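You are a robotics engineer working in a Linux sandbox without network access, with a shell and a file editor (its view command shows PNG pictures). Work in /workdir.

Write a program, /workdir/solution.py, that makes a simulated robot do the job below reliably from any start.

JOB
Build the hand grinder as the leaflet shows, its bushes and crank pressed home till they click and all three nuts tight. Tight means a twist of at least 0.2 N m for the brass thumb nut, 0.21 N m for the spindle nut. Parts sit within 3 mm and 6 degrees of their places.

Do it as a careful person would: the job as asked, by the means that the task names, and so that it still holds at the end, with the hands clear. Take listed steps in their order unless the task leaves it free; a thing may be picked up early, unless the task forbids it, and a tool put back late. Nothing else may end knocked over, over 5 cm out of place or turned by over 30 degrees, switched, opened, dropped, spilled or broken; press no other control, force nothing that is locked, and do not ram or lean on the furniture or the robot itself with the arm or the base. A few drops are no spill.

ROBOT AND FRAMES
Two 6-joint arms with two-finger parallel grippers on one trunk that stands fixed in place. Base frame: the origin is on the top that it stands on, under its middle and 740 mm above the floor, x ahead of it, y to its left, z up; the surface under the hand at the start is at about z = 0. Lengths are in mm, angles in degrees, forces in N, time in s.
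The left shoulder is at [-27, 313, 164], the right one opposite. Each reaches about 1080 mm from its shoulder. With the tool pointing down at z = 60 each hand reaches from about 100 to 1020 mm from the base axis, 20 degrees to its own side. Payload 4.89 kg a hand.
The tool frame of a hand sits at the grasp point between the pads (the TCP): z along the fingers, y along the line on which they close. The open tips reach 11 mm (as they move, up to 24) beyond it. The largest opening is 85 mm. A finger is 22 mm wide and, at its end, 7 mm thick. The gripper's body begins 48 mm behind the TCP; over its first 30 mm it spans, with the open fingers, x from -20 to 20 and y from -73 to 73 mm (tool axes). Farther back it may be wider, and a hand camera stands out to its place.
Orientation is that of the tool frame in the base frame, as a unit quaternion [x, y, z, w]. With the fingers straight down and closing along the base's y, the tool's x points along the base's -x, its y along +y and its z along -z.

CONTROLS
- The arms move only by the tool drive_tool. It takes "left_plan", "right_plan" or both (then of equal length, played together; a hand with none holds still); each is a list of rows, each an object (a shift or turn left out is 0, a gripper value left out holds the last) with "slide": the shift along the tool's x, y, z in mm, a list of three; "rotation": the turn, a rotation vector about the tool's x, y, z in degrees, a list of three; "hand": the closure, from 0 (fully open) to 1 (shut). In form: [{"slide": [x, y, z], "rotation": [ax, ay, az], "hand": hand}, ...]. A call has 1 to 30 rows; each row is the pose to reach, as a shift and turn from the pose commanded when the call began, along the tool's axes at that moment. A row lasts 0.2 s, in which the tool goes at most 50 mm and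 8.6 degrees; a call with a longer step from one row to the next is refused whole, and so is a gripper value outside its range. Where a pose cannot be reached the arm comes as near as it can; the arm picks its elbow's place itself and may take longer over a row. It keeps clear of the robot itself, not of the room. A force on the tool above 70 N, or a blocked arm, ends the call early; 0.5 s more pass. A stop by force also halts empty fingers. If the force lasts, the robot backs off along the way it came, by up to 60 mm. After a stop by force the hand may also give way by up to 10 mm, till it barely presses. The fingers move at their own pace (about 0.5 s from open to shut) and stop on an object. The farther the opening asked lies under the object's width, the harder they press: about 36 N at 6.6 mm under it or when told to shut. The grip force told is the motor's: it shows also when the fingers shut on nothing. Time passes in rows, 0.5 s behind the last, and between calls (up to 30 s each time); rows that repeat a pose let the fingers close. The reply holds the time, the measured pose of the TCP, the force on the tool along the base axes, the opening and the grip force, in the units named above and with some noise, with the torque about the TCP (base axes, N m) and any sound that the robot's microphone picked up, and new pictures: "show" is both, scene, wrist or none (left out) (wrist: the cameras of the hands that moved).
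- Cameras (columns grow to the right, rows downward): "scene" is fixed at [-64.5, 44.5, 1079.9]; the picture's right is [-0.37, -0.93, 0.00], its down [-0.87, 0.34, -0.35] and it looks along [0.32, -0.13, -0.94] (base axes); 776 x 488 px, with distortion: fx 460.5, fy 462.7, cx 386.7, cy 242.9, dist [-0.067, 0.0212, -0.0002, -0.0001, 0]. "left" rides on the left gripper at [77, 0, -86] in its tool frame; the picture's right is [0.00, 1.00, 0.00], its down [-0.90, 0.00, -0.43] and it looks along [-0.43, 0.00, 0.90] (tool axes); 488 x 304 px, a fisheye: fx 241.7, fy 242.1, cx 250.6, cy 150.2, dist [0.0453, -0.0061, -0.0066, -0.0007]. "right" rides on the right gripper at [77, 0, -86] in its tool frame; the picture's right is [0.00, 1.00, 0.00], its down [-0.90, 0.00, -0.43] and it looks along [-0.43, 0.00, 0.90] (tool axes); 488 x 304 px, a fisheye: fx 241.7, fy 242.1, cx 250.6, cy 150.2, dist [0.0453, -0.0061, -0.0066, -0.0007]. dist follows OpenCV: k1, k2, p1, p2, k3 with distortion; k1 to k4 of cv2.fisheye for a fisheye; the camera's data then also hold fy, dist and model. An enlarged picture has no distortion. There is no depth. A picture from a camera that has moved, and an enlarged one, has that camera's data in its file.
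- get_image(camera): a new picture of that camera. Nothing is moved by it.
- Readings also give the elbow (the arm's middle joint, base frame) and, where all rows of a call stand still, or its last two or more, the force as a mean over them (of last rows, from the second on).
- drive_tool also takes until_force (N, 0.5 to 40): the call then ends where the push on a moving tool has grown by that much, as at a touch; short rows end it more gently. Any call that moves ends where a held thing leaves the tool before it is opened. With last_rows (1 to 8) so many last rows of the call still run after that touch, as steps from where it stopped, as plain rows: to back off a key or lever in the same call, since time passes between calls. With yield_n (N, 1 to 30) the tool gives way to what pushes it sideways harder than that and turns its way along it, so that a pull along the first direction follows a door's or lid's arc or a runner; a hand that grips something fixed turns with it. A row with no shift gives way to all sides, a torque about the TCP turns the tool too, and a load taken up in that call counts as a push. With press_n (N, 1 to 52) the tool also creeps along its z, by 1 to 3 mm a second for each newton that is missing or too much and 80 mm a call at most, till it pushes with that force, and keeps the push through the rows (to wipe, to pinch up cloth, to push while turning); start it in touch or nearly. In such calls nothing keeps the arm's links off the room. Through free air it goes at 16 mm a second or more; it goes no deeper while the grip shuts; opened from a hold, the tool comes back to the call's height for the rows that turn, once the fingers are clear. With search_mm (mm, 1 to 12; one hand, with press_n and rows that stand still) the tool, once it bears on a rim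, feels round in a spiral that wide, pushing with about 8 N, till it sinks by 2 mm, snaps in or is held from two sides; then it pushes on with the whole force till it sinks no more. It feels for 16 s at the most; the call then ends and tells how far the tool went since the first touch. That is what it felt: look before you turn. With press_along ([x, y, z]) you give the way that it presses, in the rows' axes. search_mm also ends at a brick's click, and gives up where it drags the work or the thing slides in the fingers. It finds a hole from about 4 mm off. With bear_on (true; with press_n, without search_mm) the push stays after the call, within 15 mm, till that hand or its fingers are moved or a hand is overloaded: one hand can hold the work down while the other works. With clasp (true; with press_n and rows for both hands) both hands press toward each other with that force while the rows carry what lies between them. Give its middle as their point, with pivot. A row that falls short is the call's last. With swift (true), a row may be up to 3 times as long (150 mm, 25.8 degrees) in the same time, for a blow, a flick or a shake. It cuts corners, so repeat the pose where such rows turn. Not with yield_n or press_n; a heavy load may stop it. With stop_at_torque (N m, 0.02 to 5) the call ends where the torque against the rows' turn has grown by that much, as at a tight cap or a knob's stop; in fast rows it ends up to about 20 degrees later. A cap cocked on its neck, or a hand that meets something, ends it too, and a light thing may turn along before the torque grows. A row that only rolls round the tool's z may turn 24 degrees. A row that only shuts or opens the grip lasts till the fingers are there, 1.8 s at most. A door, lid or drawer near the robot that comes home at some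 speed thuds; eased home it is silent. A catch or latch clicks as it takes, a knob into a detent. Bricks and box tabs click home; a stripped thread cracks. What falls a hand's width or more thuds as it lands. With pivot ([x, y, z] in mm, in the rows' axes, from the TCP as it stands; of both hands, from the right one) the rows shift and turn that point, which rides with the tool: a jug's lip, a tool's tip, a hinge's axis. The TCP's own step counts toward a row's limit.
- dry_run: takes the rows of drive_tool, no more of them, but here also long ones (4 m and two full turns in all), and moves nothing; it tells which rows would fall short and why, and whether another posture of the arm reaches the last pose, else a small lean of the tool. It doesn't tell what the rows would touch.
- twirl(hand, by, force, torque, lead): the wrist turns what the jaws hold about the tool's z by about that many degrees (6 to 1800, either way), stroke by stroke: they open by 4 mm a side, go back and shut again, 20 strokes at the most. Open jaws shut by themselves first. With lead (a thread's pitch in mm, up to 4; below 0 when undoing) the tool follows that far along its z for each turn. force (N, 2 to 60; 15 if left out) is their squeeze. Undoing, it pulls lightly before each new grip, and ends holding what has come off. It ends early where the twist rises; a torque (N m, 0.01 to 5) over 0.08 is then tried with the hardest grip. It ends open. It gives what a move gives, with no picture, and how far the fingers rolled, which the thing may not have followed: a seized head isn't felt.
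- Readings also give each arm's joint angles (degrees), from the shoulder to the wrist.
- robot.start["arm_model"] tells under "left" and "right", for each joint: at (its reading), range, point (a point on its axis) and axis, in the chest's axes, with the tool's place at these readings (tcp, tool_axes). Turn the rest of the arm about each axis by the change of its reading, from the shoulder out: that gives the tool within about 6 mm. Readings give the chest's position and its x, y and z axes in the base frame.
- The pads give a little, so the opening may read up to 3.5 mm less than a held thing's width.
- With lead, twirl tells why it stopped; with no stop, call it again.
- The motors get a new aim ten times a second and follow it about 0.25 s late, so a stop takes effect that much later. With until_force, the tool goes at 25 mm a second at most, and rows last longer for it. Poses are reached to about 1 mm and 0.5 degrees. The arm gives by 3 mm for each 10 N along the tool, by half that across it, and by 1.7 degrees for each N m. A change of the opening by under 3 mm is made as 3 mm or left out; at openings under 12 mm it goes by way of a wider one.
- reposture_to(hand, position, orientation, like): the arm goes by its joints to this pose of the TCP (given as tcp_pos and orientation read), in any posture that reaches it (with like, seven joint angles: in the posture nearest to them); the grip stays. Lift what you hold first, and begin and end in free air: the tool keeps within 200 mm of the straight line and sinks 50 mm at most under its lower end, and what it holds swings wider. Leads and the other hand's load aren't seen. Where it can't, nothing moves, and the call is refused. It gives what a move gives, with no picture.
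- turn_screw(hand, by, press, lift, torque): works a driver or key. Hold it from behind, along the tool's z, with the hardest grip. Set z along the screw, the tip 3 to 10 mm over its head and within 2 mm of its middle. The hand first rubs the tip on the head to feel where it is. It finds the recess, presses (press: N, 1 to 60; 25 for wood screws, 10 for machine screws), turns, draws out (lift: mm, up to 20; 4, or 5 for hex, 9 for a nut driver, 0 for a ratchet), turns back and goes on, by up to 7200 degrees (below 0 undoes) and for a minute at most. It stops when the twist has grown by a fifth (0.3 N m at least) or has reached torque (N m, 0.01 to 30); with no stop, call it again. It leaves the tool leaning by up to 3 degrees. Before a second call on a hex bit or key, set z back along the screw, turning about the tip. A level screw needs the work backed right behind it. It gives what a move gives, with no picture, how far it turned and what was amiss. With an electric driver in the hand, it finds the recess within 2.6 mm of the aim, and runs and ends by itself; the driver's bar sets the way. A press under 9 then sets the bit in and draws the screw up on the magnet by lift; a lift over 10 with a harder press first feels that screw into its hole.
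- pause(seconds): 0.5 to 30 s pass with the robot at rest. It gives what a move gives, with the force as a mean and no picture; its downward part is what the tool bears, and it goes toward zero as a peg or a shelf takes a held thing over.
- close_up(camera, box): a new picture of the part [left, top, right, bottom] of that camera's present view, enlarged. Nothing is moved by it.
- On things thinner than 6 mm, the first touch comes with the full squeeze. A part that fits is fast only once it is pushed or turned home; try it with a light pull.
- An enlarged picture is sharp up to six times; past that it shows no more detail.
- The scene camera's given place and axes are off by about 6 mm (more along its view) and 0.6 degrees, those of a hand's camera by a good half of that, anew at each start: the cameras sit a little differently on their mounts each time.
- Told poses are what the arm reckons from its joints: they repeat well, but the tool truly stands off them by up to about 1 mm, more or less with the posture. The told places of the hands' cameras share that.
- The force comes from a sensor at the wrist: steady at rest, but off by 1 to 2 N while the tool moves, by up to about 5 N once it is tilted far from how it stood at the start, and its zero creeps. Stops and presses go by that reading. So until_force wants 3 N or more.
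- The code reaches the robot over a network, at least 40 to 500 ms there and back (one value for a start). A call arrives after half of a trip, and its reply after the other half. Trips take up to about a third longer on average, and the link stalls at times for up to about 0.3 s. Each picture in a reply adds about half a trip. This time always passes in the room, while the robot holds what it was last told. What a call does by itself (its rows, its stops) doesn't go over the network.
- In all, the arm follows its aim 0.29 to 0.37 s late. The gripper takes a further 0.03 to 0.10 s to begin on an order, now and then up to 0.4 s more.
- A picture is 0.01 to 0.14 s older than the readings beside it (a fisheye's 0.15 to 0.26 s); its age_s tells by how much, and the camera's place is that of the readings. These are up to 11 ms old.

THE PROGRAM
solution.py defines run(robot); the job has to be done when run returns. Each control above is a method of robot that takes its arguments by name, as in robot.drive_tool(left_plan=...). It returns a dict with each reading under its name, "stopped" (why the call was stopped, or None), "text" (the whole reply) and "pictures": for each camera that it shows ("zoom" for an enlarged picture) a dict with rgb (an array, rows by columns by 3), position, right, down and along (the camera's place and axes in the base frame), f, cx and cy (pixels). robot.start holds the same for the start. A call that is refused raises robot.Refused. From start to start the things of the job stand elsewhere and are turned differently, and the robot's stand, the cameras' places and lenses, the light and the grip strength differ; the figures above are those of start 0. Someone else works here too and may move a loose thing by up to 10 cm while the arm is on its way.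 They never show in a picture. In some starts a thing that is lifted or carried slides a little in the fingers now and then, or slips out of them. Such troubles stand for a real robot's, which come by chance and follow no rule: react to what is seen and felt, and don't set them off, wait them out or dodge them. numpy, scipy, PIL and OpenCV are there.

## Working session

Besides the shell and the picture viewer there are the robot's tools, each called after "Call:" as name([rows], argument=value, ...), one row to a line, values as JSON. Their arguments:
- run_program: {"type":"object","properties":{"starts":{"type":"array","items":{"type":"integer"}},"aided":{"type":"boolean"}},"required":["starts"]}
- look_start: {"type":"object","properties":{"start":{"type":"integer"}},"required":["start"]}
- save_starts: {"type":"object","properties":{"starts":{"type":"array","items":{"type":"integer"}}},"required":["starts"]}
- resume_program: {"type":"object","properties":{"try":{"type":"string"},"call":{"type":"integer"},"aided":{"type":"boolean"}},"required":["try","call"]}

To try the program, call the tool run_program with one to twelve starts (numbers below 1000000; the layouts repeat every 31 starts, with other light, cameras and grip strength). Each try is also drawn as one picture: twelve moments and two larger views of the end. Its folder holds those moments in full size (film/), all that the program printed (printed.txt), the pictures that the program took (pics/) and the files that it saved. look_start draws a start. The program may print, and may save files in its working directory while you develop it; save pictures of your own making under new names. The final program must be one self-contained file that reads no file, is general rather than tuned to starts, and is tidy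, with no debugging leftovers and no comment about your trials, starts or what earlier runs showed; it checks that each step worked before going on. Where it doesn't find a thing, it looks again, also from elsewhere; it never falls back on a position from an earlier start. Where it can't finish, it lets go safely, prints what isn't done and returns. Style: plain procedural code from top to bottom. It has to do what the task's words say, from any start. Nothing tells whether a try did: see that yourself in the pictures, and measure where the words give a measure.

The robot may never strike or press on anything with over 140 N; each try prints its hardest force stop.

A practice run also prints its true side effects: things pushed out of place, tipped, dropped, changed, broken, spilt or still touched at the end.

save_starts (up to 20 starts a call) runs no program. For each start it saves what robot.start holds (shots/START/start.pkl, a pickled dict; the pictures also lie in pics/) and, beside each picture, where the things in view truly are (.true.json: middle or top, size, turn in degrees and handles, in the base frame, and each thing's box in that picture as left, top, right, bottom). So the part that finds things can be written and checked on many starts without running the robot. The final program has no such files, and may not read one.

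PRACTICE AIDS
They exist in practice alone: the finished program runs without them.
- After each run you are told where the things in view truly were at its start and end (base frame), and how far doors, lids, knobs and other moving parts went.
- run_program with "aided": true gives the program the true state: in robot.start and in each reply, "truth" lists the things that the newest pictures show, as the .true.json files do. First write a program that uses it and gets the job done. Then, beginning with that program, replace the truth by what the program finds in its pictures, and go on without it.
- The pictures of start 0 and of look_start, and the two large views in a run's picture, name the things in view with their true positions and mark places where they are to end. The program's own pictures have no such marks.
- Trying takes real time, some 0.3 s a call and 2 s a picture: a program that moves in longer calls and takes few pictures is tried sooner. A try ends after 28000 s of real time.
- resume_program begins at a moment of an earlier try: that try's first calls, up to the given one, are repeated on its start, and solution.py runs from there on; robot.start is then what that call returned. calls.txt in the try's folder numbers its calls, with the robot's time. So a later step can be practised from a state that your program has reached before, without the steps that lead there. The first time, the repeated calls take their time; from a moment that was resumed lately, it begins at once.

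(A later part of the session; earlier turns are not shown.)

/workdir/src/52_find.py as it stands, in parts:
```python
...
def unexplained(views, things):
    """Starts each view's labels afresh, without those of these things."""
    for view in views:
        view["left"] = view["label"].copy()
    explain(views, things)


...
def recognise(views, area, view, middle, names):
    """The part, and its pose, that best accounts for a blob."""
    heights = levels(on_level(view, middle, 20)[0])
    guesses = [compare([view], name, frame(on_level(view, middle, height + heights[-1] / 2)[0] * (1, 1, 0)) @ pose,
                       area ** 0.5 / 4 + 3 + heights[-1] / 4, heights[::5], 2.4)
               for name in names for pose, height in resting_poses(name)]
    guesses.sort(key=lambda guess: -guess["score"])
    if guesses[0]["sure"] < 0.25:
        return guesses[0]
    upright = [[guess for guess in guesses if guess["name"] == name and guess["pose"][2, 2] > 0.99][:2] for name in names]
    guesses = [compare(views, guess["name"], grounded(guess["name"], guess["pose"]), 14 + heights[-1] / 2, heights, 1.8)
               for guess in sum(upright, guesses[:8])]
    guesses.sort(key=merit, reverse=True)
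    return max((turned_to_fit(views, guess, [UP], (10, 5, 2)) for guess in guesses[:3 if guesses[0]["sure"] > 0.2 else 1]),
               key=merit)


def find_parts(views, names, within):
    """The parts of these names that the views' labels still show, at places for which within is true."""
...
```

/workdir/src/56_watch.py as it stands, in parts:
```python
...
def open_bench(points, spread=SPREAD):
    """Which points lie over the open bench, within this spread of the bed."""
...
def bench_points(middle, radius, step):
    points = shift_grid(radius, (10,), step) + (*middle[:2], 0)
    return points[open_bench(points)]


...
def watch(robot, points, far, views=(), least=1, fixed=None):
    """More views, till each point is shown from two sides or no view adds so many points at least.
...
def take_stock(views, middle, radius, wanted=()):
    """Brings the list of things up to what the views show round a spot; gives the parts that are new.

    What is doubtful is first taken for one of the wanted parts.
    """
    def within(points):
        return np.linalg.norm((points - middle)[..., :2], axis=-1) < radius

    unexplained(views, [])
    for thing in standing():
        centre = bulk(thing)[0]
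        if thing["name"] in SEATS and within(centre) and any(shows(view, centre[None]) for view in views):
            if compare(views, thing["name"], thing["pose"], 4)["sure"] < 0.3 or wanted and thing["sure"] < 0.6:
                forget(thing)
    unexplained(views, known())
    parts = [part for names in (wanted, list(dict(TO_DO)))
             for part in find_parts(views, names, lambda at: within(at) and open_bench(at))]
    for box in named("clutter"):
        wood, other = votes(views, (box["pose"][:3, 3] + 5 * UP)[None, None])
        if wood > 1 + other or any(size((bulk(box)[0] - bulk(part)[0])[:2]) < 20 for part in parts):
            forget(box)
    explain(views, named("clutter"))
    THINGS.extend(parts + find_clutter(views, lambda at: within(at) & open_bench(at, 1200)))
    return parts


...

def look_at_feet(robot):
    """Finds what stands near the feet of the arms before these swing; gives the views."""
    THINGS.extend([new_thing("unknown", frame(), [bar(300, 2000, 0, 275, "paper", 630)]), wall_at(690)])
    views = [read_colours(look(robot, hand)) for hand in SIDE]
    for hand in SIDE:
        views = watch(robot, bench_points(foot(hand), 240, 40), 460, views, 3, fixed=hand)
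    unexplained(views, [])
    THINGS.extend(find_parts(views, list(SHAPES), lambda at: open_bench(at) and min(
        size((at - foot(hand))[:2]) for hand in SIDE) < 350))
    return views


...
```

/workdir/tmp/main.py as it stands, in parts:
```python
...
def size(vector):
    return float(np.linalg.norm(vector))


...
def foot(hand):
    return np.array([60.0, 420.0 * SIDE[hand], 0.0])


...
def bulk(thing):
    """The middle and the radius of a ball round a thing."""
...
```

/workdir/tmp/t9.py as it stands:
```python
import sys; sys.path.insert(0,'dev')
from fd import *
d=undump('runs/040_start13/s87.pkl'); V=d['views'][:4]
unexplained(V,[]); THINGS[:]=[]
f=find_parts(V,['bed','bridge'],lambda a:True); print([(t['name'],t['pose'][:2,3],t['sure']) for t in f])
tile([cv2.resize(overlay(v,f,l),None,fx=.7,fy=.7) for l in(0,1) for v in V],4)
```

View /workdir/tmp/a.png

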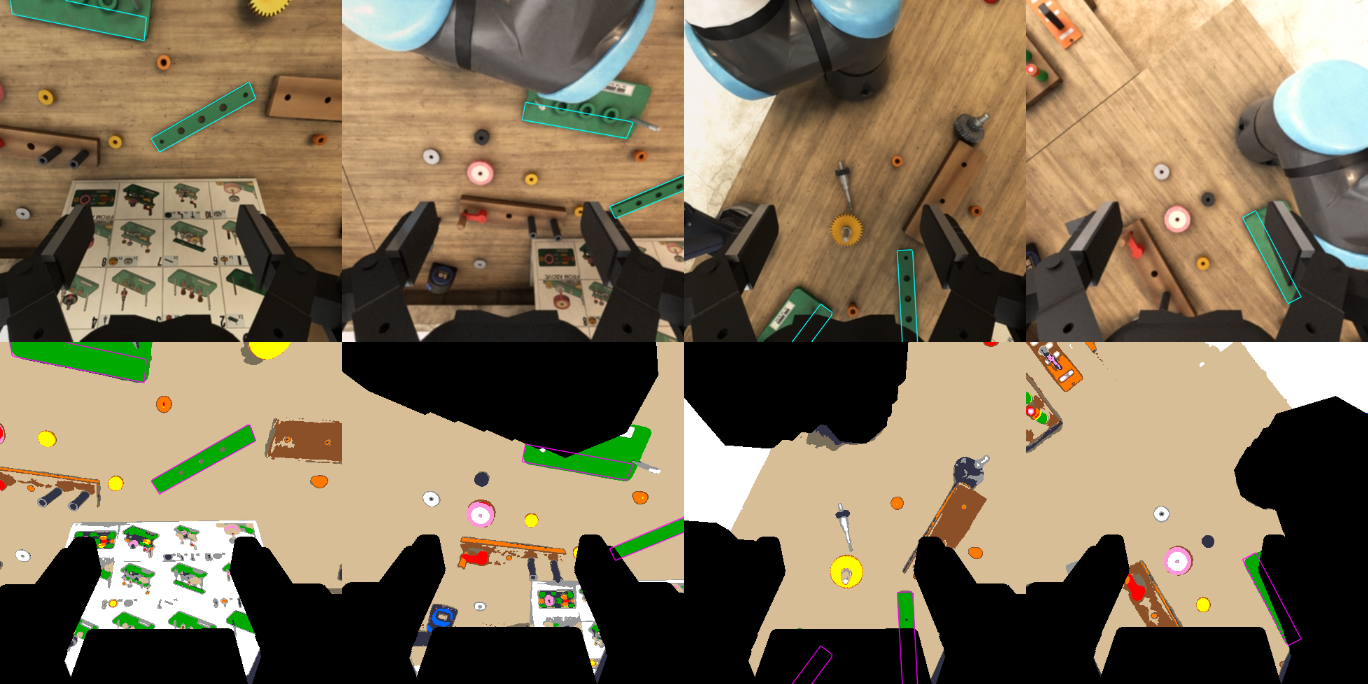

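```bash
cd /workdir; python - <<'E'
def sub(f,a,b):
    s=open(f).read(); assert s.count(a)==1,(f,a,s.count(a)); open(f,'w').write(s.replace(a,b))
sub('src/52_find.py','area ** 0.5 / 4 + 3 + heights[-1] / 4, heights[::5], 2.4)','area ** 0.5 / 4 + 3 + heights[-1] / 4 + 35 * (name == "bed"), heights[::5], 2.4)')
sub('src/56_watch.py','''    unexplained(views, [])
    THINGS.extend(find_parts(views, list(SHAPES), lambda at: open_bench(at) and min(
        size((at - foot(hand))[:2]) for hand in SIDE) < 350))
    return views
''','''    unexplained(views, [])
    for thing, hand in product(find_parts(views, ["bed", "bridge"], near_a_foot), SIDE):
        views = watch(robot, bench_points(bulk(thing)[0], 140, 40), 460, views, 3, fixed=hand)
    unexplained(views, [])
    THINGS.extend(find_parts(views, list(SHAPES), near_a_foot))
    return views
''')
sub('src/56_watch.py','''def look_at_feet(robot):''','''def near_a_foot(spot):
    return open_bench(spot) and min(size((spot - foot(hand))[:2]) for hand in SIDE) < 350


def look_at_feet(robot):''')
E
python tmp/t9.py
```

```text
[('bridge', array([394.858,  12.831]), np.float64(0.6890489798973156))]
```

Call:
run_program(starts=[5,13,17,11], aided=true)

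```text
start 5: the program ran to its end; ended at 2264 s after 844 calls; force stops 0; side effects: none; picture: runs/041_start5/film.png
truly, at the start (base frame, mm): grinder bed middle [174.0, 181.0, 49.0], turned -27.0 degrees; drive gear middle [133.0, 537.0, 46.0], turned -112.0 degrees; double gear middle [319.0, 614.0, 34.0], turned -162.0 degrees; pinion spindle middle [496.0, 311.0, 12.0], turned -69.0 degrees; spacer pillar middle [376.0, -18.0, 50.0], turned -72.0 degrees; spacer pillar middle [394.0, -70.0, 50.0], turned -72.0 degrees; bridge bar middle [423.0, 177.0, 5.0], turned -98.0 degrees; small grindstone middle [66.0, -113.0, 8.0], turned -120.0 degrees; steel flange middle [543.0, -194.0, 4.0], turned -118.0 degrees; tool rest middle [172.0, 15.0, 42.0], turned 143.0 degrees; bronze bush middle [266.0, 347.0, 11.0], turned 30.0 degrees; bronze bush middle [295.0, 493.0, 11.0], turned -112.0 degrees; bronze bush middle [362.0, 133.0, 11.0], turned 38.0 degrees; brass thumb nut middle [266.0, -51.0, 7.0], turned -97.0 degrees; brass thumb nut middle [364.0, -302.0, 7.0], turned 137.0 degrees; spindle nut middle [250.0, 31.0, 8.0], turned 132.0 degrees
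truly, at the end (base frame, mm): grinder bed middle [174.0, 173.0, 49.0], turned -24.0 degrees; drive gear middle [135.0, 200.0, 66.0], turned -39.0 degrees; double gear middle [178.0, 182.0, 54.0], turned 68.0 degrees; pinion spindle middle [220.0, 163.0, 76.0], turned -109.0 degrees; spacer pillar middle [262.0, 145.0, 43.0], turned -48.0 degrees; spacer pillar middle [94.0, 219.0, 43.0], turned -27.0 degrees; bridge bar middle [177.0, 182.0, 76.0], turned -23.0 degrees; steel flange middle [219.0, 163.0, 87.0], turned 17.0 degrees; small grindstone middle [219.0, 163.0, 99.0], turned 19.0 degrees; steel flange middle [220.0, 163.0, 111.0], turned 127.0 degrees; tool rest middle [202.0, 123.0, 57.0], turned 156.0 degrees; brass thumb nut middle [262.0, 145.0, 88.0], turned -139.0 degrees; brass thumb nut middle [93.0, 219.0, 88.0], turned -177.0 degrees; spindle nut middle [220.0, 163.0, 122.0], turned -99.0 degrees; hand crank middle [118.0, 208.0, 126.0], turned -25.0 degrees; peg block middle [408.0, -113.0, 18.0], turned -72.0 degrees
todo 0 robot 2264s real 1921s cpu 289s pics 159

start 13: the program ran to its end; ended at 1210 s after 670 calls; force stops 0; side effects: none; picture: runs/041_start13/film.png
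truly, at the start (base frame, mm): grinder bed middle [193.0, -187.0, 49.0], turned -100.0 degrees; drive gear middle [200.0, 99.0, 46.0], turned 42.0 degrees; double gear middle [340.0, 412.0, 31.0], turned 138.0 degrees; pinion spindle middle [158.0, 177.0, 12.0], turned 56.0 degrees; spacer pillar middle [462.0, -226.0, 50.0], turned -98.0 degrees; spacer pillar middle [454.0, -280.0, 50.0], turned -98.0 degrees; bridge bar middle [395.0, 14.0, 5.0], turned 120.0 degrees; steel flange middle [301.0, -497.0, 4.0], turned -42.0 degrees; small grindstone middle [337.0, -394.0, 8.0], turned -67.0 degrees; steel flange middle [628.0, -415.0, 4.0], turned -71.0 degrees; tool rest middle [473.0, -508.0, 42.0], turned -18.0 degrees; bronze bush middle [233.0, 274.0, 11.0], turned -87.0 degrees; bronze bush middle [295.0, -60.0, 11.0], turned -77.0 degrees; bronze bush middle [435.0, 255.0, 11.0], turned 83.0 degrees; brass thumb nut middle [440.0, -162.0, 7.0], turned -136.0 degrees; brass thumb nut middle [352.0, -282.0, 7.0], turned 8.0 degrees
truly, at the end (base frame, mm): grinder bed middle [222.0, -168.0, 49.0], turned -84.0 degrees; pinion spindle middle [236.0, -213.0, 76.0], turned -136.0 degrees; spacer pillar middle [462.0, -226.0, 50.0], turned -98.0 degrees; spacer pillar middle [454.0, -280.0, 50.0], turned -98.0 degrees; bridge bar middle [395.0, 14.0, 5.0], turned 120.0 degrees; steel flange middle [301.0, -497.0, 4.0], turned -42.0 degrees; small grindstone middle [337.0, -394.0, 8.0], turned -67.0 degrees; steel flange middle [628.0, -415.0, 4.0], turned -71.0 degrees; tool rest middle [473.0, -508.0, 42.0], turned -18.0 degrees; bronze bush middle [231.0, -167.0, 27.0], turned -127.0 degrees; bronze bush middle [236.0, -213.0, 27.0], turned -162.0 degrees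; bronze bush middle [227.0, -121.0, 27.0], turned 29.0 degrees; brass thumb nut middle [440.0, -162.0, 7.0], turned -136.0 degrees; brass thumb nut middle [352.0, -282.0, 7.0], turned 8.0 degrees; spindle nut middle [257.0, -386.0, 8.0], turned -140.0 degrees; hand crank middle [435.0, -413.0, 50.0], turned 82.0 degrees
Stopped: no double gear is found. Not done: double gear, pillar, pillar, drive gear, bridge, thumb nut, thumb nut, flange, stone, flange, spindle nut, tool rest, crank.
todo 13 robot 1209s real 878s cpu 215s pics 167

start 17: the program ran to its end; ended at 1833 s after 846 calls; force stops 0; side effects: none; picture: runs/041_start17/film.png
truly, at the start (base frame, mm): grinder bed middle [304.0, -36.0, 49.0], turned -89.0 degrees; drive gear middle [320.0, 248.0, 46.0], turned -156.0 degrees; double gear middle [197.0, 154.0, 34.0], turned -101.0 degrees; pinion spindle middle [206.0, 335.0, 56.0], turned -75.0 degrees; spacer pillar middle [437.0, -252.0, 50.0], turned -92.0 degrees; spacer pillar middle [436.0, -307.0, 50.0], turned -92.0 degrees; bridge bar middle [420.0, -44.0, 5.0], turned -102.0 degrees; steel flange middle [572.0, -260.0, 4.0], turned 166.0 degrees; small grindstone middle [383.0, -553.0, 8.0], turned 54.0 degrees; steel flange middle [207.0, -156.0, 4.0], turned -173.0 degrees; tool rest middle [172.0, -315.0, 42.0], turned -133.0 degrees; bronze bush middle [207.0, 20.0, 11.0], turned 9.0 degrees; bronze bush middle [286.0, 384.0, 11.0], turned 156.0 degrees; bronze bush middle [108.0, 41.0, 11.0], turned 21.0 degrees; brass thumb nut middle [290.0, -238.0, 7.0], turned -146.0 degrees; brass thumb nut middle [272.0, -510.0, 7.0], turned -64.0 degrees
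truly, at the end (base frame, mm): grinder bed middle [304.0, -37.0, 49.0], turned -89.0 degrees; drive gear middle [312.0, 10.0, 66.0], turned 89.0 degrees; double gear middle [313.0, -36.0, 54.0], turned -56.0 degrees; pinion spindle middle [313.0, -82.0, 76.0], turned 63.0 degrees; spacer pillar middle [315.0, -128.0, 43.0], turned -46.0 degrees; spacer pillar middle [311.0, 56.0, 43.0], turned -30.0 degrees; bridge bar middle [313.0, -37.0, 76.0], turned -89.0 degrees; steel flange middle [314.0, -82.0, 111.0], turned -10.0 degrees; small grindstone middle [314.0, -82.0, 99.0], turned -35.0 degrees; tool rest middle [270.0, -84.0, 57.0], turned -89.0 degrees; bronze bush middle [312.0, 10.0, 27.0], turned 105.0 degrees; brass thumb nut middle [315.0, -128.0, 88.0], turned -144.0 degrees; brass thumb nut middle [311.0, 56.0, 88.0], turned -13.0 degrees; spindle nut middle [313.0, -82.0, 122.0], turned 22.0 degrees; hand crank middle [312.0, 29.0, 126.0], turned -91.0 degrees; peg block middle [435.0, -352.0, 18.0], turned -92.0 degrees
DROP stone(317.5,-398.5,32.0 t0.1 y51)s0.82
todo 0 robot 1833s real 1692s cpu 265s pics 163

start 11: the program ran to its end; ended at 586 s after 370 calls; force stops 0; side effects: none; picture: runs/041_start11/film.png
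truly, at the start (base frame, mm): grinder bed middle [187.0, 93.0, 49.0], turned -86.0 degrees; drive gear middle [218.0, 419.0, 46.0], turned -123.0 degrees; double gear middle [519.0, 334.0, 34.0], turned 172.0 degrees; pinion spindle middle [307.0, 242.0, 56.0], turned 105.0 degrees; spacer pillar middle [446.0, -146.0, 50.0], turned -87.0 degrees; spacer pillar middle [449.0, -201.0, 50.0], turned -87.0 degrees; bridge bar middle [458.0, 74.0, 5.0], turned -81.0 degrees; steel flange middle [532.0, -212.0, 4.0], turned 61.0 degrees; small grindstone middle [351.0, -275.0, 8.0], turned 146.0 degrees; steel flange middle [648.0, -269.0, 4.0], turned 10.0 degrees; tool rest middle [289.0, -390.0, 42.0], turned 152.0 degrees; bronze bush middle [542.0, 462.0, 11.0], turned 67.0 degrees; bronze bush middle [229.0, 325.0, 11.0], turned 77.0 degrees; bronze bush middle [309.0, 359.0, 11.0], turned 18.0 degrees; brass thumb nut middle [187.0, -92.0, 7.0], turned 149.0 degrees; brass thumb nut middle [293.0, 102.0, 7.0], turned -46.0 degrees
truly, at the end (base frame, mm): grinder bed middle [187.0, 93.0, 49.0], turned -86.0 degrees; drive gear middle [376.0, 124.0, 46.0], turned -122.0 degrees; double gear middle [519.0, 334.0, 34.0], turned 172.0 degrees; pinion spindle middle [307.0, 242.0, 56.0], turned 105.0 degrees; spacer pillar middle [446.0, -146.0, 50.0], turned -87.0 degrees; spacer pillar middle [449.0, -201.0, 50.0], turned -87.0 degrees; bridge bar middle [458.0, 74.0, 5.0], turned -81.0 degrees; steel flange middle [532.0, -212.0, 4.0], turned 61.0 degrees; small grindstone middle [351.0, -275.0, 8.0], turned 146.0 degrees; tool rest middle [289.0, -390.0, 42.0], turned 152.0 degrees; bronze bush middle [542.0, 462.0, 11.0], turned 67.0 degrees; bronze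 bush middle [244.0, 174.0, 11.0], turned -149.0 degrees; bronze bush middle [309.0, 359.0, 11.0], turned 18.0 degrees; brass thumb nut middle [187.0, -92.0, 7.0], turned 149.0 degrees; brass thumb nut middle [293.0, 102.0, 7.0], turned -46.0 degrees; spindle nut middle [279.0, -88.0, 8.0], turned -53.0 degrees
DROP bush(257.7,180.1,51.9 t0.1 y-25)s0.81
Stopped: the bush doesn't go into its place. Not done: bush, bush, bush, pinion, double gear, pillar, pillar, drive gear, bridge, thumb nut, thumb nut, flange, stone, flange, spindle nut, tool rest, crank.
todo 17 robot 586s real 465s cpu 112s pics 106
```

```bash
cd /workdir; python dev/lg.py 041_start5 041_start17 | cut -c1-330; grep -h "shift_bed\|clear_sh" runs/041_start{5,13}/log.txt | cut -c1-200
```

```text
== 041_start5
[#8 look_at_feet -> 4views stone(66.6,-118.5,-0.0 t0.0 y-5)s0.76 drive gear(135.9,534.2,0.0 t0.0 y8)s0.86 thumb nu] dry !1 [#94 survey] .90 CT.71 Rc184p62 Rc184p62(relay) TAKEFAIL#102 !1 .90 CT.72 Rc209p62 Rc209p62(relay) TAKEFAIL#108 !1 .89 CT.72 NOPLAN NOPLAN(relay) [#113 restock([134, 536, 46] 130)] dry dry !1 dry !1 dry !1 d
#228 494s bush : .86 CT.75 Lc81p12 .88 rf0/1 .83 s2.3 .83 .87 .88 .71 h2.84 snap 
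#260 554s bush : .85 CT.96 Lc76 .86 rf1/1 .83 s1.8 .87 .84 .83 .40 h2.12 snap 
#292 616s bush : .84 CT.66 Lc80p12 .91 rf0/1 .82 s2.2 .84 .90 .90 .58 h2.01 snap 
#323 673s pinion : .68 .29 .68 .28 CT.81/t98.6 Lc207p90 .70 rf1/1 .83 s-0.2 .87 .79 .51 .51 h-0.25 
#352 728s double gear : .69 .42 .69 .69 CT.87 Lc30 .83 dry dry !1 dry !1 dry !1 rf1/1 !1 .85 s-0.0 .82 .89 .50 .41 h-0.05 
#383 789s pillar : .86 CT.81 Lc43 .86 rf3/1 .82 s-2.1 .83 .88 .82 .54 h-0.47 
#415 858s pillar : .50 .13 .87 CT.80 Rc42 .93 rf0/0 .88 s0.1 .85 .89 .89 .57 h0.44 
#449 934s drive gear : .89 CT.70 Rc30 .89 rf0/0 .82 s8.7 w w .83 .93 .46 .32 h-0.06 
#480 994s bridge : .85 CT.87 Lc46 .93 rf1/0 .87 s0.0 .82 .90 .65 .39 h-0.71 
#509 1055s thumb nut : .86 CT.95 Rc51 .88 rf1/0 .74 s7.3 .81 .87 .87 .42 h7.39 .78 .85 .85 .85 h7.69 T T T! .82 .88 .41 .41 h-0.60 
#556 1294s thumb nut : .95 CT.90 Rc49 .91 rf0/1 .85 s7.4 .83 .86 .87 .87 h7.78 .80 .85 .85 .42 h7.16 T T T! .82 .89 .41 .41 h-0.54 
#599 1528s flange : .82 CT.78 Rc97p25 .87 rf1/0 .82 s0.4 .81 .71 .71 .64 h1.80 
#628 1581s stone : .93 CT.83 Rc37 .93 rf1/0 .76 s-0.4 .79 .91 .90 .40 h0.20 
#656 1634s flange : .83 CT.86 Rc69 .90 rf0/0 .84 s-0.1 .81 .80 .49 .48 h0.15 
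#684 1692s spindle nut : .85 CT.95 Rc50 .88 rf1/0 .81 s7.3 .79 .90 .90 .90 h6.93 .81 .87 .88 .87 h6.95 T T T T .83 .89 .89 .40 h0.23 [#736 hold_stone-> False] !1 dry [#741 hold_stone-> False] !1 [#752 hold_stone-> True ] W0.14 W0.2 W0.33 W0.43 [#770 wrench(rig-> True ] .80 .87 .87 .48 h-0.13 
#777 2121s tool rest : .83 CT.83 Rc40 .84 rf1/0 .76 s-0.5 .75 .89 .42 .21 h-0.07 
#808 2177s crank : .27 .74 .74 .32 .74 CT.74 Rc56 .69 rf1/0 .75 s0.5 .77 .67 .67 .64 h4.39 snap 
== 041_start17
[#8 look_at_feet -> 4views drive gear(323.2,250.5,0.0 t0.0 y2)s0.79 thumb nut(293.8,-238.8,-0.0 t0.0 y15)s0.98 thu] [#84 survey] .82 CT.77 Rc62p12 Rc62p12(relay) .87 [#101 set_down(right 32 [48])] rf0/0 s-0.5 .81 .29 .80 .81 CT.57 Lc42p12 Lc42p12(relay) .76 [#129 set_down(left 64 [48])] rf0/0 s-0.1 [#138 clear_shoulders() -> Tru
#201 322s bush : .87 CT.89 Lc73 .88 rf0/1 .86 s13.2 rf0/1 .87 s1.8 .87 .92 .91 .38 h2.30 snap 
#243 400s bush : .83 CT.85 Lc79 .91 rf1/1 .88 s1.8 .88 .92 .93 .35 h2.08 snap 
#274 450s bush : .86 CT.79 Lc80p12 .91 rf0/1 .89 s2.5 .87 .88 .88 .82 h2.47 snap 
#307 500s pinion : .76 CT.72 Lc26 .78 rf0/1 .83 s-0.4 .82 .79 .52 .42 h-0.72 
#333 534s double gear : .71 .41 .71 .71 CT.93 Lc30 .78 rf0/1 .86 s-0.0 .81 .92 .52 .40 h-0.26 
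#359 570s pillar : .87 CT.79 Rc41 .91 rf0/0 .80 s0.0 .84 .84 .56 .56 h-0.97 
#387 618s pillar : .84 CT.77 Rc41 .92 rf1/0 .88 s0.2 .88 .86 .60 .60 h-0.35 
#415 668s drive gear : .85 CT.71 Lc29 .88 rf1/1 .85 s-0.6 .81 .89 .89 .50 h0.44 
#445 710s bridge : .87 CT.89 Rc50 .94 rf0/0 .90 s0.2 .79 .87 .70 .46 h-0.46 
#477 755s thumb nut : dry .91 !1 CT.92 Rc51 .92 rf0/0 .81 s7.5 .80 .91 .92 .47 h7.10 .84 .90 .91 .91 h7.68 T T T! .83 .88 .87 .41 h-0.32 
#529 984s thumb nut : .91 CT.94 Rc64p12 .91 rf0/1 .87 s7.6 .83 .89 .89 .88 h7.64 .85 .89 .89 .45 h7.25 T T T .87 .91 .40 .41 h-0.26 
#575 1213s flange : .81 CT.86 Rc55 .89 rf1/0 .77 s0.3 .79 .76 .76 .37 h0.79 
#602 1258s stone : .94 CT.82 Rc36 .95 dry STOP#621(['stopped in row 9 (right hand): the held thing left the tool; the commanded pose is now t) !1 [#621 insert RAISED Slipped] [#621 DROP stone(317.5,-398.5,32.0 t0.1 y51)s0.82 low 32 from bed 362] [#625 restock([318, -399, 40] 130 [stone])] [#632 recover -> None []] .94 CT.84 Rc39
#658 1343s flange : .84 CT.84 Rc69 .89 rf0/0 .84 s-0.6 .81 .74 .49 .43 h0.44 
#685 1387s spindle nut : .86 CT.97 Lc54 .92 rf0/1 .83 s7.2 .82 .91 .91 .92 h7.33 .82 .90 .90 .47 h6.66 T T T .75 .83 .83 .43 h-0.17 [#744 hold_stone-> True ] W0.03 W0.03 W0.05 W0.22 W0.24 W0.27 W0.51 [#774 wrench(lef-> True ] .81 .81 .82 .50 h0.36 
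#782 1724s tool rest : .82 CT.76 Lc40 .87 rf1/0 .79 s-0.4 .79 .84 .53 .36 h0.60 
#808 1760s crank : .29 .20 .64 .19 .64 CT.63 Rc54 .69 rf0/0 .79 s-0.1 .81 .68 .68 .67 h4.54 snap 
[131 296s] clear_shoulders() -> True  cpu35 
[141 316s] shift_bed() -> True bed(179.9,180.9,-0.4 t0.6 y-24)s0.90  
[228 494s] clear_shoulders() -> True  cpu10 
[103 205s] shift_bed() -> True bed(228.4,-162.4,-1.5 t0.7 y-81)s0.90  
```

```bash
cd /workdir; python dev/lg.py 041_start13 041_start11 | sed -e 's/\[#0 look_at.*survey\]//' | cut -c1-1100
```

```text
== 041_start13
[#8 look_at_feet -> 4views stone(337.4,-396.3,-0.0 t0.0 y5)s0.88 thumb nut(351.9,-284.4,-0.0 t0.0 y-3)s0.95 bush(2] !1 [#91 survey] .74 [#103 shift_bed() -> True bed(228.4,-162.4,-1.5 t0.7 y-81)s0.90] !1 [#168 survey] 
#168 303s bush : LEANT#173 .82 !1 CT.71 Lc76 .84 rf1/1 .82 s1.6 .83 .88 .88 .35 h2.57 snap 
#205 394s bush : .86 .38 .86 .86 CT.55 Rc77 .84 rf0/1 .83 s2.0 .83 .88 .88 .40 h2.40 snap 
#238 460s bush : .80 CT.91 Lc70 .85 rf1/1 .80 s2.0 .80 .87 .88 .29 h1.92 snap 
#277 531s pinion : .58 .23 .59 .27 CT.79/t97.7 Rc163p76 .69 rf1/0 .82 s16.5 rf19/12 .81 s17.0 w s-0.3 .80 .23 .27 .26 hinf .72 .32 .30 .25 hinf .74 .27 .20 .18 hinf [#328 sits(right pinion(233.6,-212.7,19.7 t0.6 y-145)s0.79 (46.0,0.0,20.2 t0.0 y-60) 2.80) -> False] .24 .17 .17 .21 .16 CF.13/t95.4 <pinion 216.1,-217.0,31.5 #334> [#334 restock([233, -213, 75] 130)] .57 .30 .54 .29 CT.77/t98.5 Lc136p50 .67 rf1/1 .81 s-0.0 .79 .76 .43 .42 h-0.34 
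#374 701s double gear : .15 .12 .23 .22 CF0.66/t50.1 <double gear 325.9,350.9,6.7 #380> .28 .26 .21 .28 CF.22/t79.8 <double gear 628.8,381.8,26.7 #386> .31 .30 .28 .25 CF.59/t95.1 <tool rest 632.2,490.5,21.0 #386> [#386 restock([648, 412, 32] 130)] .27 .22 .22 .21 CF.43/t125.0 <double gear 634.6,-516.2,43.7 #399> .28 .23 .27 .21 CF.43/t125.3 <double gear 634.4,-516.2,44.2 #399> [#399 restock([231, -167, 0] 900 [double gear])] .26 .16 .18 .21 CF0.28/t112.5 <double gear 672.7,-469.0,37.7 #496> [#496 restock([651, -518, 31] 130)] .22 .20 .20 .21 CF.40/t31.6 <double gear 660.1,-521.8,2.4 #514> [#514 restock([650, -514, 31] 130)] .26 .23 .20 .19 CF.42/t125.4 <double gear 634.6,-514.6,44.1 #533> .26 .23 .28 .17 CF.43/t126.2 <double gear 635.0,-514.9,43.5 #533> .25 .16 .17 .18 CF0.57/t89.8 <double gear 381.9,405.7,31.1 #542> [#542 restock([340, 403, 31] 130)] [#552 restock([231, -167, 0] 900 [double gear])] .31 .25 .29 .22 CF0.48/t99.9 <double gear 309.9,389.9,36.2 #656> [#656 restock([338, 410, 31] 130)] .26 .22 .24 .19 CF.48/t123.4 <double gear 634.8,-510.6,43.3 #668> [#668 mount RAISED T
== 041_start11
[#8 look_at_feet -> 4views stone(356.3,-276.0,0.0 t0.0 y0)s0.66 drive gear(215.4,419.9,0.0 t0.0 y0)s0.68 bush(306.] dry !1 !3 [#98 survey] .91 CT.73 Lc47p12 Lc47p12(relay) .90 [#114 set_down(left 56 [48])] rf0/1 s-0.2 [#124 clear_shoulders() -> True  cpu9] [#175 survey] 
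#175 315s bush : .85 CT.81 Lc86p12 .88 STOP#191(['stopped in row 8 (left hand): the held thing left the tool; the commanded pose is now th) [#191 insert RAISED Slipped] [#191 DROP bush(257.7,180.1,51.9 t0.1 y-25)s0.81 low 52 from bed 106] [#195 restock([258, 180, 63] 130 [bush])] [#202 recover -> None [('bronze bush', [244.0, 174.0, 11.0], 180)]] .78 CT.83/t180.0 NOPLAN NOPLAN NOPLAN NOPLAN(relay) [#208 restock([245, 174, 11] 130)] .77 CT.84/t180.0 NOPLAN NOPLAN NOPLAN NOPLAN(relay) [#223 restock([244, 174, 11] 130)] .77 CT.87/t180.0 NOPLAN NOPLAN NOPLAN NOPLAN(relay) [#238 restock([245, 174, 11] 130)] .77 CT.88/t180.0 NOPLAN NOPLAN NOPLAN NOPLAN(relay) [#253 restock([244, 174, 11] 130)] .78 CT.87/t180.0 NOPLAN NOPLAN NOPLAN NOPLAN(relay) [#268 restock([244, 174, 11] 130)] .78 CT.86/t180.0 NOPLAN NOPLAN NOPLAN NOPLAN(relay) [#283 restock([245, 174, 11] 130)] .78 CT.86/t180.0 NOPLAN NOPLAN NOPLAN NOPLAN(relay) [#298 restock([244, 174, 11] 130)] .77 CT.88/t180.0 NOPLAN NOPLAN NOPLAN NOPLAN(relay) [#313 restock([245, 174, 11] 130)] .78 CT.87/t180.0 NOPLAN NOPLAN NOPLAN NOPLAN(relay) [#3
```

```bash
cd /workdir; wc -l src/*.py dev/*.py; cat src/10_shapes.py src/20_arm.py
```

```text
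   196 src/10_shapes.py
   101 src/20_arm.py
   149 src/30_fit.py
   335 src/40_move.py
    83 src/50_measure.py
   271 src/52_find.py
    91 src/54_room.py
   255 src/56_watch.py
   153 src/60_grasp.py
   480 src/70_steps.py
    33 src/90_run.py
    34 dev/aid.py
    56 dev/ba.py
    20 dev/ba2.py
    37 dev/cls.py
    38 dev/cstat.py
    45 dev/dims.py
    48 dev/dims_bed.py
   118 dev/drv.py
    41 dev/ex.py
   107 dev/exp1.py
    37 dev/fd.py
    37 dev/lg.py
    31 dev/lib.py
    14 dev/m7.py
    11 dev/mont.py
    29 dev/pic.py
   119 dev/sand.py
     5 dev/sj.py
    31 dev/surv.py
    20 dev/wall.py
  3025 total
"""Builds the hand grinder of the leaflet with two arms and their hand cameras.

Lengths are in mm, angles in degrees, poses are 4 x 4 matrices in the base frame.
"""
import re
from functools import lru_cache
from itertools import islice, product

import cv2
import numpy as np
from scipy.ndimage import maximum_filter1d
from scipy.optimize import least_squares
from scipy.signal import find_peaks
from scipy.spatial.distance import cdist
from scipy.spatial.transform import Rotation

# ------------------------------------------------------------------ poses


def frame(position=(0, 0, 0), turn=(0, 0, 0)):
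    """The pose with this position and rotation vector."""
    pose = np.eye(4)
    pose[:3, :3] = Rotation.from_rotvec(np.array(turn, float), degrees=True).as_matrix()
    pose[:3, 3] = position
    return pose


def apply(pose, points):
    return np.asarray(points) @ pose[:3, :3].T + pose[:3, 3]


def inverse(pose):
    back = np.eye(4)
    back[:3, :3] = pose[:3, :3].T
    back[:3, 3] = -pose[:3, 3] @ pose[:3, :3]
    return back


def turn_of(pose):
    return Rotation.from_matrix(pose[:3, :3]).as_rotvec(degrees=True)


def size(vector):
    return float(np.linalg.norm(vector))


def wrap(angle, period=360.0):
    return (angle + period / 2) % period - period / 2


def heading(vector):
    return float(np.degrees(np.arctan2(vector[1], vector[0])))


def raised(pose, height):
    return frame((0, 0, height)) @ pose


# ------------------------------------------------------------------ shapes
# A shape is a list of upright prisms; those of colour "bore" are holes.


def bar(half_x, half_y, low, high, colour, x=0.0, y=0.0, corner=0.0, teeth=0, phase=0.0):
    return {"at": np.array([x, y]), "half": np.array([half_x, half_y]), "corner": corner,
            "low": low, "high": high, "colour": colour, "teeth": teeth, "phase": phase}


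def rod(radius, low, high, colour, x=0.0, y=0.0):
    return bar(radius, radius, low, high, colour, x, y, radius)


def wheel(teeth, low, high, colour, phase=0.0):
    """A gear wheel of module 2, whose pitch radius equals its number of teeth."""
    return bar(teeth, teeth, low, high, colour, 0.0, 0.0, teeth, teeth, phase)


SHAPES = {
    "bed": [bar(109.8, 50.8, 0, 14, "green", y=-9, corner=12), bar(35.3, 9.1, 13.9, 14, "pale", -40, -47),
            bar(11, 8.5, 14, 61.5, "green", 46, -44), bar(7.4, 5, 14, 60.7, "bore", 46, -44)]
    + [rod(13.9, 14, 29, "green", x) for x in (-46, 0, 46)]
    + [rod(8.1, 14, 28.5, "bore", x) for x in (-46, 0, 46)]
    + [rod(4, 14, 95.5, "grey", x) for x in (-92, 92)],
    "bush": [rod(7.6, 0, 14.4, "orange"), rod(11.3, 14.4, 22, "orange"), rod(5.25, 0, 21.3, "bore")],
    "pinion": [rod(4.9, 0, 17, "grey"), wheel(14, 17, 29.5, "grey"), rod(9.9, 29.5, 49.6, "grey"),
               rod(7, 49.6, 62, "grey"), rod(3.9, 62, 110, "grey"), rod(3.2, 110, 111, "grey")],
    "double gear": [rod(4.9, 0, 17, "grey"), wheel(32, 17, 28, "grey"), wheel(14, 28, 42, "grey"),
                    rod(9.9, 42, 49.6, "grey"), rod(7, 49.6, 66.5, "grey"), rod(5.4, 66.5, 68, "grey")],
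    "drive gear": [rod(4.9, 0, 17, "grey"), rod(9.9, 17, 31, "grey"), wheel(32, 31, 41, "yellow"),
                   rod(9.9, 41, 49.6, "grey"), rod(7, 49.6, 77, "grey"), rod(5, 77, 91, "grey"),
                   rod(3.8, 91, 92, "grey")],
    "pillar": [rod(8.95, 0, 56, "dark"), rod(4.4, 0, 55.2, "bore")],
    "bridge": [bar(107, 16, 0, 9.8, "green")] + [rod(7.5, 0, 9.8, "bore", x) for x in (-46, 0, 46)]
    + [rod(4.6, 0, 9.8, "bore", x) for x in (-92, 92)],
    "flange": [rod(16.95, 0.5, 7.1, "pale"), rod(16, 0, 8, "pale"), rod(4.4, 0, 7.4, "bore")],
    "thumb nut": [rod(7.9, 0, 3, "yellow"), rod(13.2, 3, 14, "yellow"), rod(4.4, 0.6, 13.3, "bore")],
    "stone": [rod(28, 0.5, 15.6, "pink"), rod(19, 0, 16.1, "pale"), rod(4.4, 0, 15.3, "bore")],
    "tool rest": [bar(6.9, 4.4, 0, 75.2, "dark"), bar(19.8, 11.8, 75.2, 83.8, "dark")],
    "crank": [rod(11, 0, 20.8, "red"), bar(18, 6.8, 14.7, 20.5, "red", 27.7), rod(7, 20.5, 56, "wood", 40),
              rod(9, 32, 50, "wood", 40)],
    "spindle nut": [rod(9, 0, 3.2, "dark"), rod(15.2, 3.2, 15, "dark"), rod(4.4, 0.6, 14.3, "bore")],
}
TOOTH = np.array([(-2.3, 1.85), (-1.2, 1.58), (-0.1, 1.35), (0.8, 0.9)])  # radial place, half width
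TOOTH_TIP, TOOTH_ROOT = 1.7, -2.9


def solids(shape):
    return [prism for prism in shape if prism["colour"] != "bore"]


def flat_distance(prism, xy):
    """Signed distance of points from a prism's cross-section."""
    q = np.abs(xy - prism["at"]) - prism["half"] + prism["corner"]
    outside = np.hypot(np.maximum(q[..., 0], 0), np.maximum(q[..., 1], 0))
    return outside + np.minimum(np.maximum(q[..., 0], q[..., 1]), 0) - prism["corner"]


def distance(shape, points):
    """Signed distance of points (in the shape's frame) from the shape."""
    nearest = np.full(len(points), np.inf)
    for prism in solids(shape):
        across = flat_distance(prism, points[:, :2]) - (TOOTH_TIP if prism["teeth"] else 0)
        along = np.maximum(prism["low"] - points[:, 2], points[:, 2] - prism["high"])
        outside = np.hypot(np.maximum(across, 0), np.maximum(along, 0))
        nearest = np.minimum(nearest, outside + np.minimum(np.maximum(across, along), 0))
    return nearest


def outline(prism, step):
    """Points round a prism's cross-section, about a step apart, and their tangents."""
    points, tangents = [np.zeros((0, 2))], [np.zeros((0, 2))]
    core = prism["half"] - prism["corner"]
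    if prism["corner"]:
        count = 4 * int(np.clip(prism["corner"] * 1.57 / step, 3, 20))
        angle = (np.arange(count) + 0.5) * 2 * np.pi / count
        out = np.c_[np.cos(angle), np.sin(angle)]
        points.append(np.sign(out) * core + prism["corner"] * out)
        tangents.append(np.c_[-out[:, 1], out[:, 0]])
    for k in (0, 1):
        if core[k] > 0:
            count = int(np.clip(2 * core[k] / step, 2, 40))
            for side in (-1, 1):
                line = np.full((count, 2), side * prism["half"][1 - k], float)
                line[:, k] = ((np.arange(count) + 0.5) / count * 2 - 1) * core[k]
                points.append(line)
                tangents.append(np.tile(np.eye(2)[k], (count, 1)))
    return np.vstack(points) + prism["at"], np.vstack(tangents)


def tooth_outline(prism):
    """Points on the flanks, tips and roots of a wheel's teeth, and their tangents."""
    teeth = prism["teeth"]
    flank = teeth + TOOTH[:, 0] + 1j * TOOTH[:, 1]
    slope = np.gradient(flank) / np.abs(np.gradient(flank))
    gap = np.exp(1j * np.pi / teeth)
    points = np.r_[flank[:3], flank[:3].conj(), teeth + TOOTH_TIP, (teeth + TOOTH_ROOT) * gap]
    tangents = np.r_[slope[:3], slope[:3].conj(), 1j, 1j * gap]
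    turns = np.exp(1j * (np.radians(prism["phase"]) + np.arange(teeth) * 2 * np.pi / teeth))[:, None]
    points, tangents = (turns * points).ravel(), (turns * tangents).ravel()
    return np.c_[points.real, points.imag] + prism["at"], np.c_[tangents.real, tangents.imag]


def at_height(xy, z):
    return np.c_[xy, np.full(len(xy), float(z))]


def skin(shape, step):
    """Points all over a shape's surface."""
    points = []
    for prism in solids(shape):
        ring = outline(prism, step)[0]
        for z in np.linspace(prism["low"], prism["high"], 2 + int((prism["high"] - prism["low"]) / step)):
            points.append(at_height(ring, z))
        for share in np.arange(0.1, 0.9, step / prism["half"].min()):
            inner = prism["at"] + (ring[::2] - prism["at"]) * share
            points += [at_height(inner, prism["low"]), at_height(inner, prism["high"])]
    return np.vstack(points)


def hidden(shape, points, eye):
    """Which points (in the shape's frame) the shape hides from the eye."""
    rays = eye - points
    rays[np.abs(rays) < 1e-9] = 1e-9
    covered = np.zeros(len(points), bool)
    for prism in solids(shape):
        a = (np.r_[prism["at"] - prism["half"], prism["low"] + 0.1] - points) / rays
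        b = (np.r_[prism["at"] + prism["half"], prism["high"] - 0.1] - points) / rays
        enter = np.maximum(np.minimum(a, b).max(1), 0)
        leave = np.minimum(np.maximum(a, b).min(1), 1)
        near = np.flatnonzero((leave > enter) & ~covered)
        if len(near):
            steps = enter[near, None] + (leave - enter)[near, None] * np.linspace(0, 1, 7)
            inside = flat_distance(prism, points[near, None, :2] + steps[..., None] * rays[near, None, :2])
            covered[near] = inside.min(1) < -0.2
    return covered


# ------------------------------------------------------------------ the hand and the arm

CAMERA_MOUNT = np.array([[0, -0.9026, -0.4305, 77], [1, 0, 0, 0], [0, -0.4305, 0.9026, -86], [0, 0, 0, 1.0]])
WRIST_SHAPE = [rod(38.5, -200, -98, "grey"), bar(13, 18, -124, -82, "grey", -43),
               bar(19, 15, -118, -83, "grey", 81), bar(15, 8, -128, -104, "grey", 52)]


def tip_reach(gap):
    """How far the finger tips stand beyond the tool point at this opening."""
    return np.sqrt(57.5 ** 2 - (gap / 2 - 5.7) ** 2) - 33.0


def hand_shape(gap):
    """The palm, fingers and links of a hand, in the tool frame."""
    tip, inner = tip_reach(gap), gap / 2
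    shape = [bar(19, 20, -62, -48, "grey"), bar(19, 42, -100, -62, "grey")]
    for side in (-1, 1):
        shape += [bar(11, 3.5, tip - 37.5, tip, "grey", y=side * (inner + 3.5)),
                  bar(8, 3, tip - 40, tip - 6, "grey", y=side * (inner + 9.5)),
                  bar(14, 9.5, tip - 44, tip - 37.5, "grey", y=side * (inner + 10.5))]
        for k in range(5):
            inside = inner + 1 + (6 - inner) * k / 4.5
            outside = inner + 33 + (38 - inner) * min(k / 3.5, 1) * (inner < 38)
            low, high = np.array([k + 1, k]) / 5 * (-50 - tip) + tip - 44
            shape.append(bar(15.5 if k == 0 else 19.5, (outside - inside) / 2, low, high, "grey",
                             y=side * (outside + inside) / 2))
    return shape


SIDE = {"left": 1, "right": -1}
OTHER = {"left": "right", "right": "left"}
UP = np.array([0.0, 0.0, 1.0])
SHOULDER, UPPER_ARM, FOREARM, WRIST_ASIDE, WRIST_AHEAD, TOOL_LENGTH = 164.0, 425.0, 392.0, 134.0, 100.0, 242.0
HOUSING, HOUSING_ASIDE = 90.0, 140.0  # a ball round the shoulder's housing, which swings low over the bench


def foot(hand):
    return np.array([60.0, 420.0 * SIDE[hand], 0.0])


def pointing_down(position, yaw, pitch=0.0):
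    """A tool pose whose camera looks toward yaw; a pitch of 25.5 makes it look straight down."""
    return frame(position, (0, 0, yaw)) @ frame(turn=(0, 180 + pitch, 0))


def arm_axes(hand, swing):
    c, s = np.cos(np.radians(swing)), np.sin(np.radians(swing))
    return np.array([c, s, 0.0]), SIDE[hand] * np.array([s, -c, 0.0])


def posture(hand, tool):
    """The arm's swing, its wrist's reach and height, and the wrist's nod, lean and roll."""
    along = tool[:3, 2]
    wrist = tool[:3, 3] - TOOL_LENGTH * along - foot(hand)
    reach = np.sqrt(max(wrist[0] ** 2 + wrist[1] ** 2 - WRIST_ASIDE ** 2, 1.0))
    swing = wrap(heading(wrist) + SIDE[hand] * heading((reach, WRIST_ASIDE)))
    ahead, aside = arm_axes(hand, swing)
    nod = np.arctan2(-along @ ahead, -along[2])
    back = np.sin(nod) * UP - np.cos(nod) * ahead
    roll = heading((tool[:3, 0] @ back, -SIDE[hand] * np.cross(back, tool[:3, 0]) @ along))
    return np.array([swing, reach, wrist[2], np.degrees(nod), np.degrees(np.arcsin(along @ aside)), roll])


def tool_of(hand, stance):
    """The tool pose of a posture."""
    ahead, aside = arm_axes(hand, stance[0])
    nod, lean, roll = np.radians(stance[3:])
    back = np.sin(nod) * UP - np.cos(nod) * ahead
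    along = -np.cos(lean) * (np.sin(nod) * ahead + np.cos(nod) * UP) + np.sin(lean) * aside
    across = np.cos(roll) * back - SIDE[hand] * np.sin(roll) * np.cross(along, back)
    tool = np.eye(4)
    tool[:3, :3] = np.c_[across, np.cross(along, across), along]
    tool[:3, 3] = foot(hand) + stance[1] * ahead + WRIST_ASIDE * aside + stance[2] * UP + TOOL_LENGTH * along
    return tool


def joints(stance):
    """The angles of shoulder, elbow and first wrist joint in a posture, and the arm's stretch."""
    nod = np.radians(stance[3])
    out, up = stance[1] - WRIST_AHEAD * np.cos(nod), stance[2] - SHOULDER + WRIST_AHEAD * np.sin(nod)
    bend = np.arccos(np.clip((out ** 2 + up ** 2 - UPPER_ARM ** 2 - FOREARM ** 2) / (2 * UPPER_ARM * FOREARM), -1, 1))
    lift = np.arctan2(out, up) - np.arctan2(FOREARM * np.sin(bend), UPPER_ARM + FOREARM * np.cos(bend))
    return np.degrees(lift), np.degrees(bend), np.degrees(lift + bend - nod), np.hypot(out, up)


def links(hand, stance):
    """The arm as a chain of balls: rows of x, y, z, radius."""
    ahead, aside = arm_axes(hand, stance[0])
    lift, bend = np.radians(joints(stance)[:2])
    shoulder = foot(hand) + SHOULDER * UP
    elbow = shoulder + UPPER_ARM * (np.sin(lift) * ahead + np.cos(lift) * UP)
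    fore = elbow + FOREARM * (np.sin(lift + bend) * ahead + np.cos(lift + bend) * UP)
    tool = tool_of(hand, stance)
    wrist = tool[:3, 3] - TOOL_LENGTH * tool[:3, 2]
    pieces = [(foot(hand), shoulder, 62, 4), (shoulder, shoulder + 165 * aside, 60, 6),
              (shoulder + 138 * aside, elbow + 138 * aside, 56, 9), (elbow + 165 * aside, elbow, 60, 4),
              (elbow, fore, 44, 10), (fore - 20 * aside, fore + WRIST_ASIDE * aside, 42, 5),
              (fore + WRIST_ASIDE * aside, wrist, 42, 3), (wrist - 25 * tool[:3, 2], wrist + 60 * tool[:3, 2], 42, 3)]
    return np.vstack([np.c_[np.linspace(a, b, count), np.full(count, radius)] for a, b, radius, count in pieces])
```

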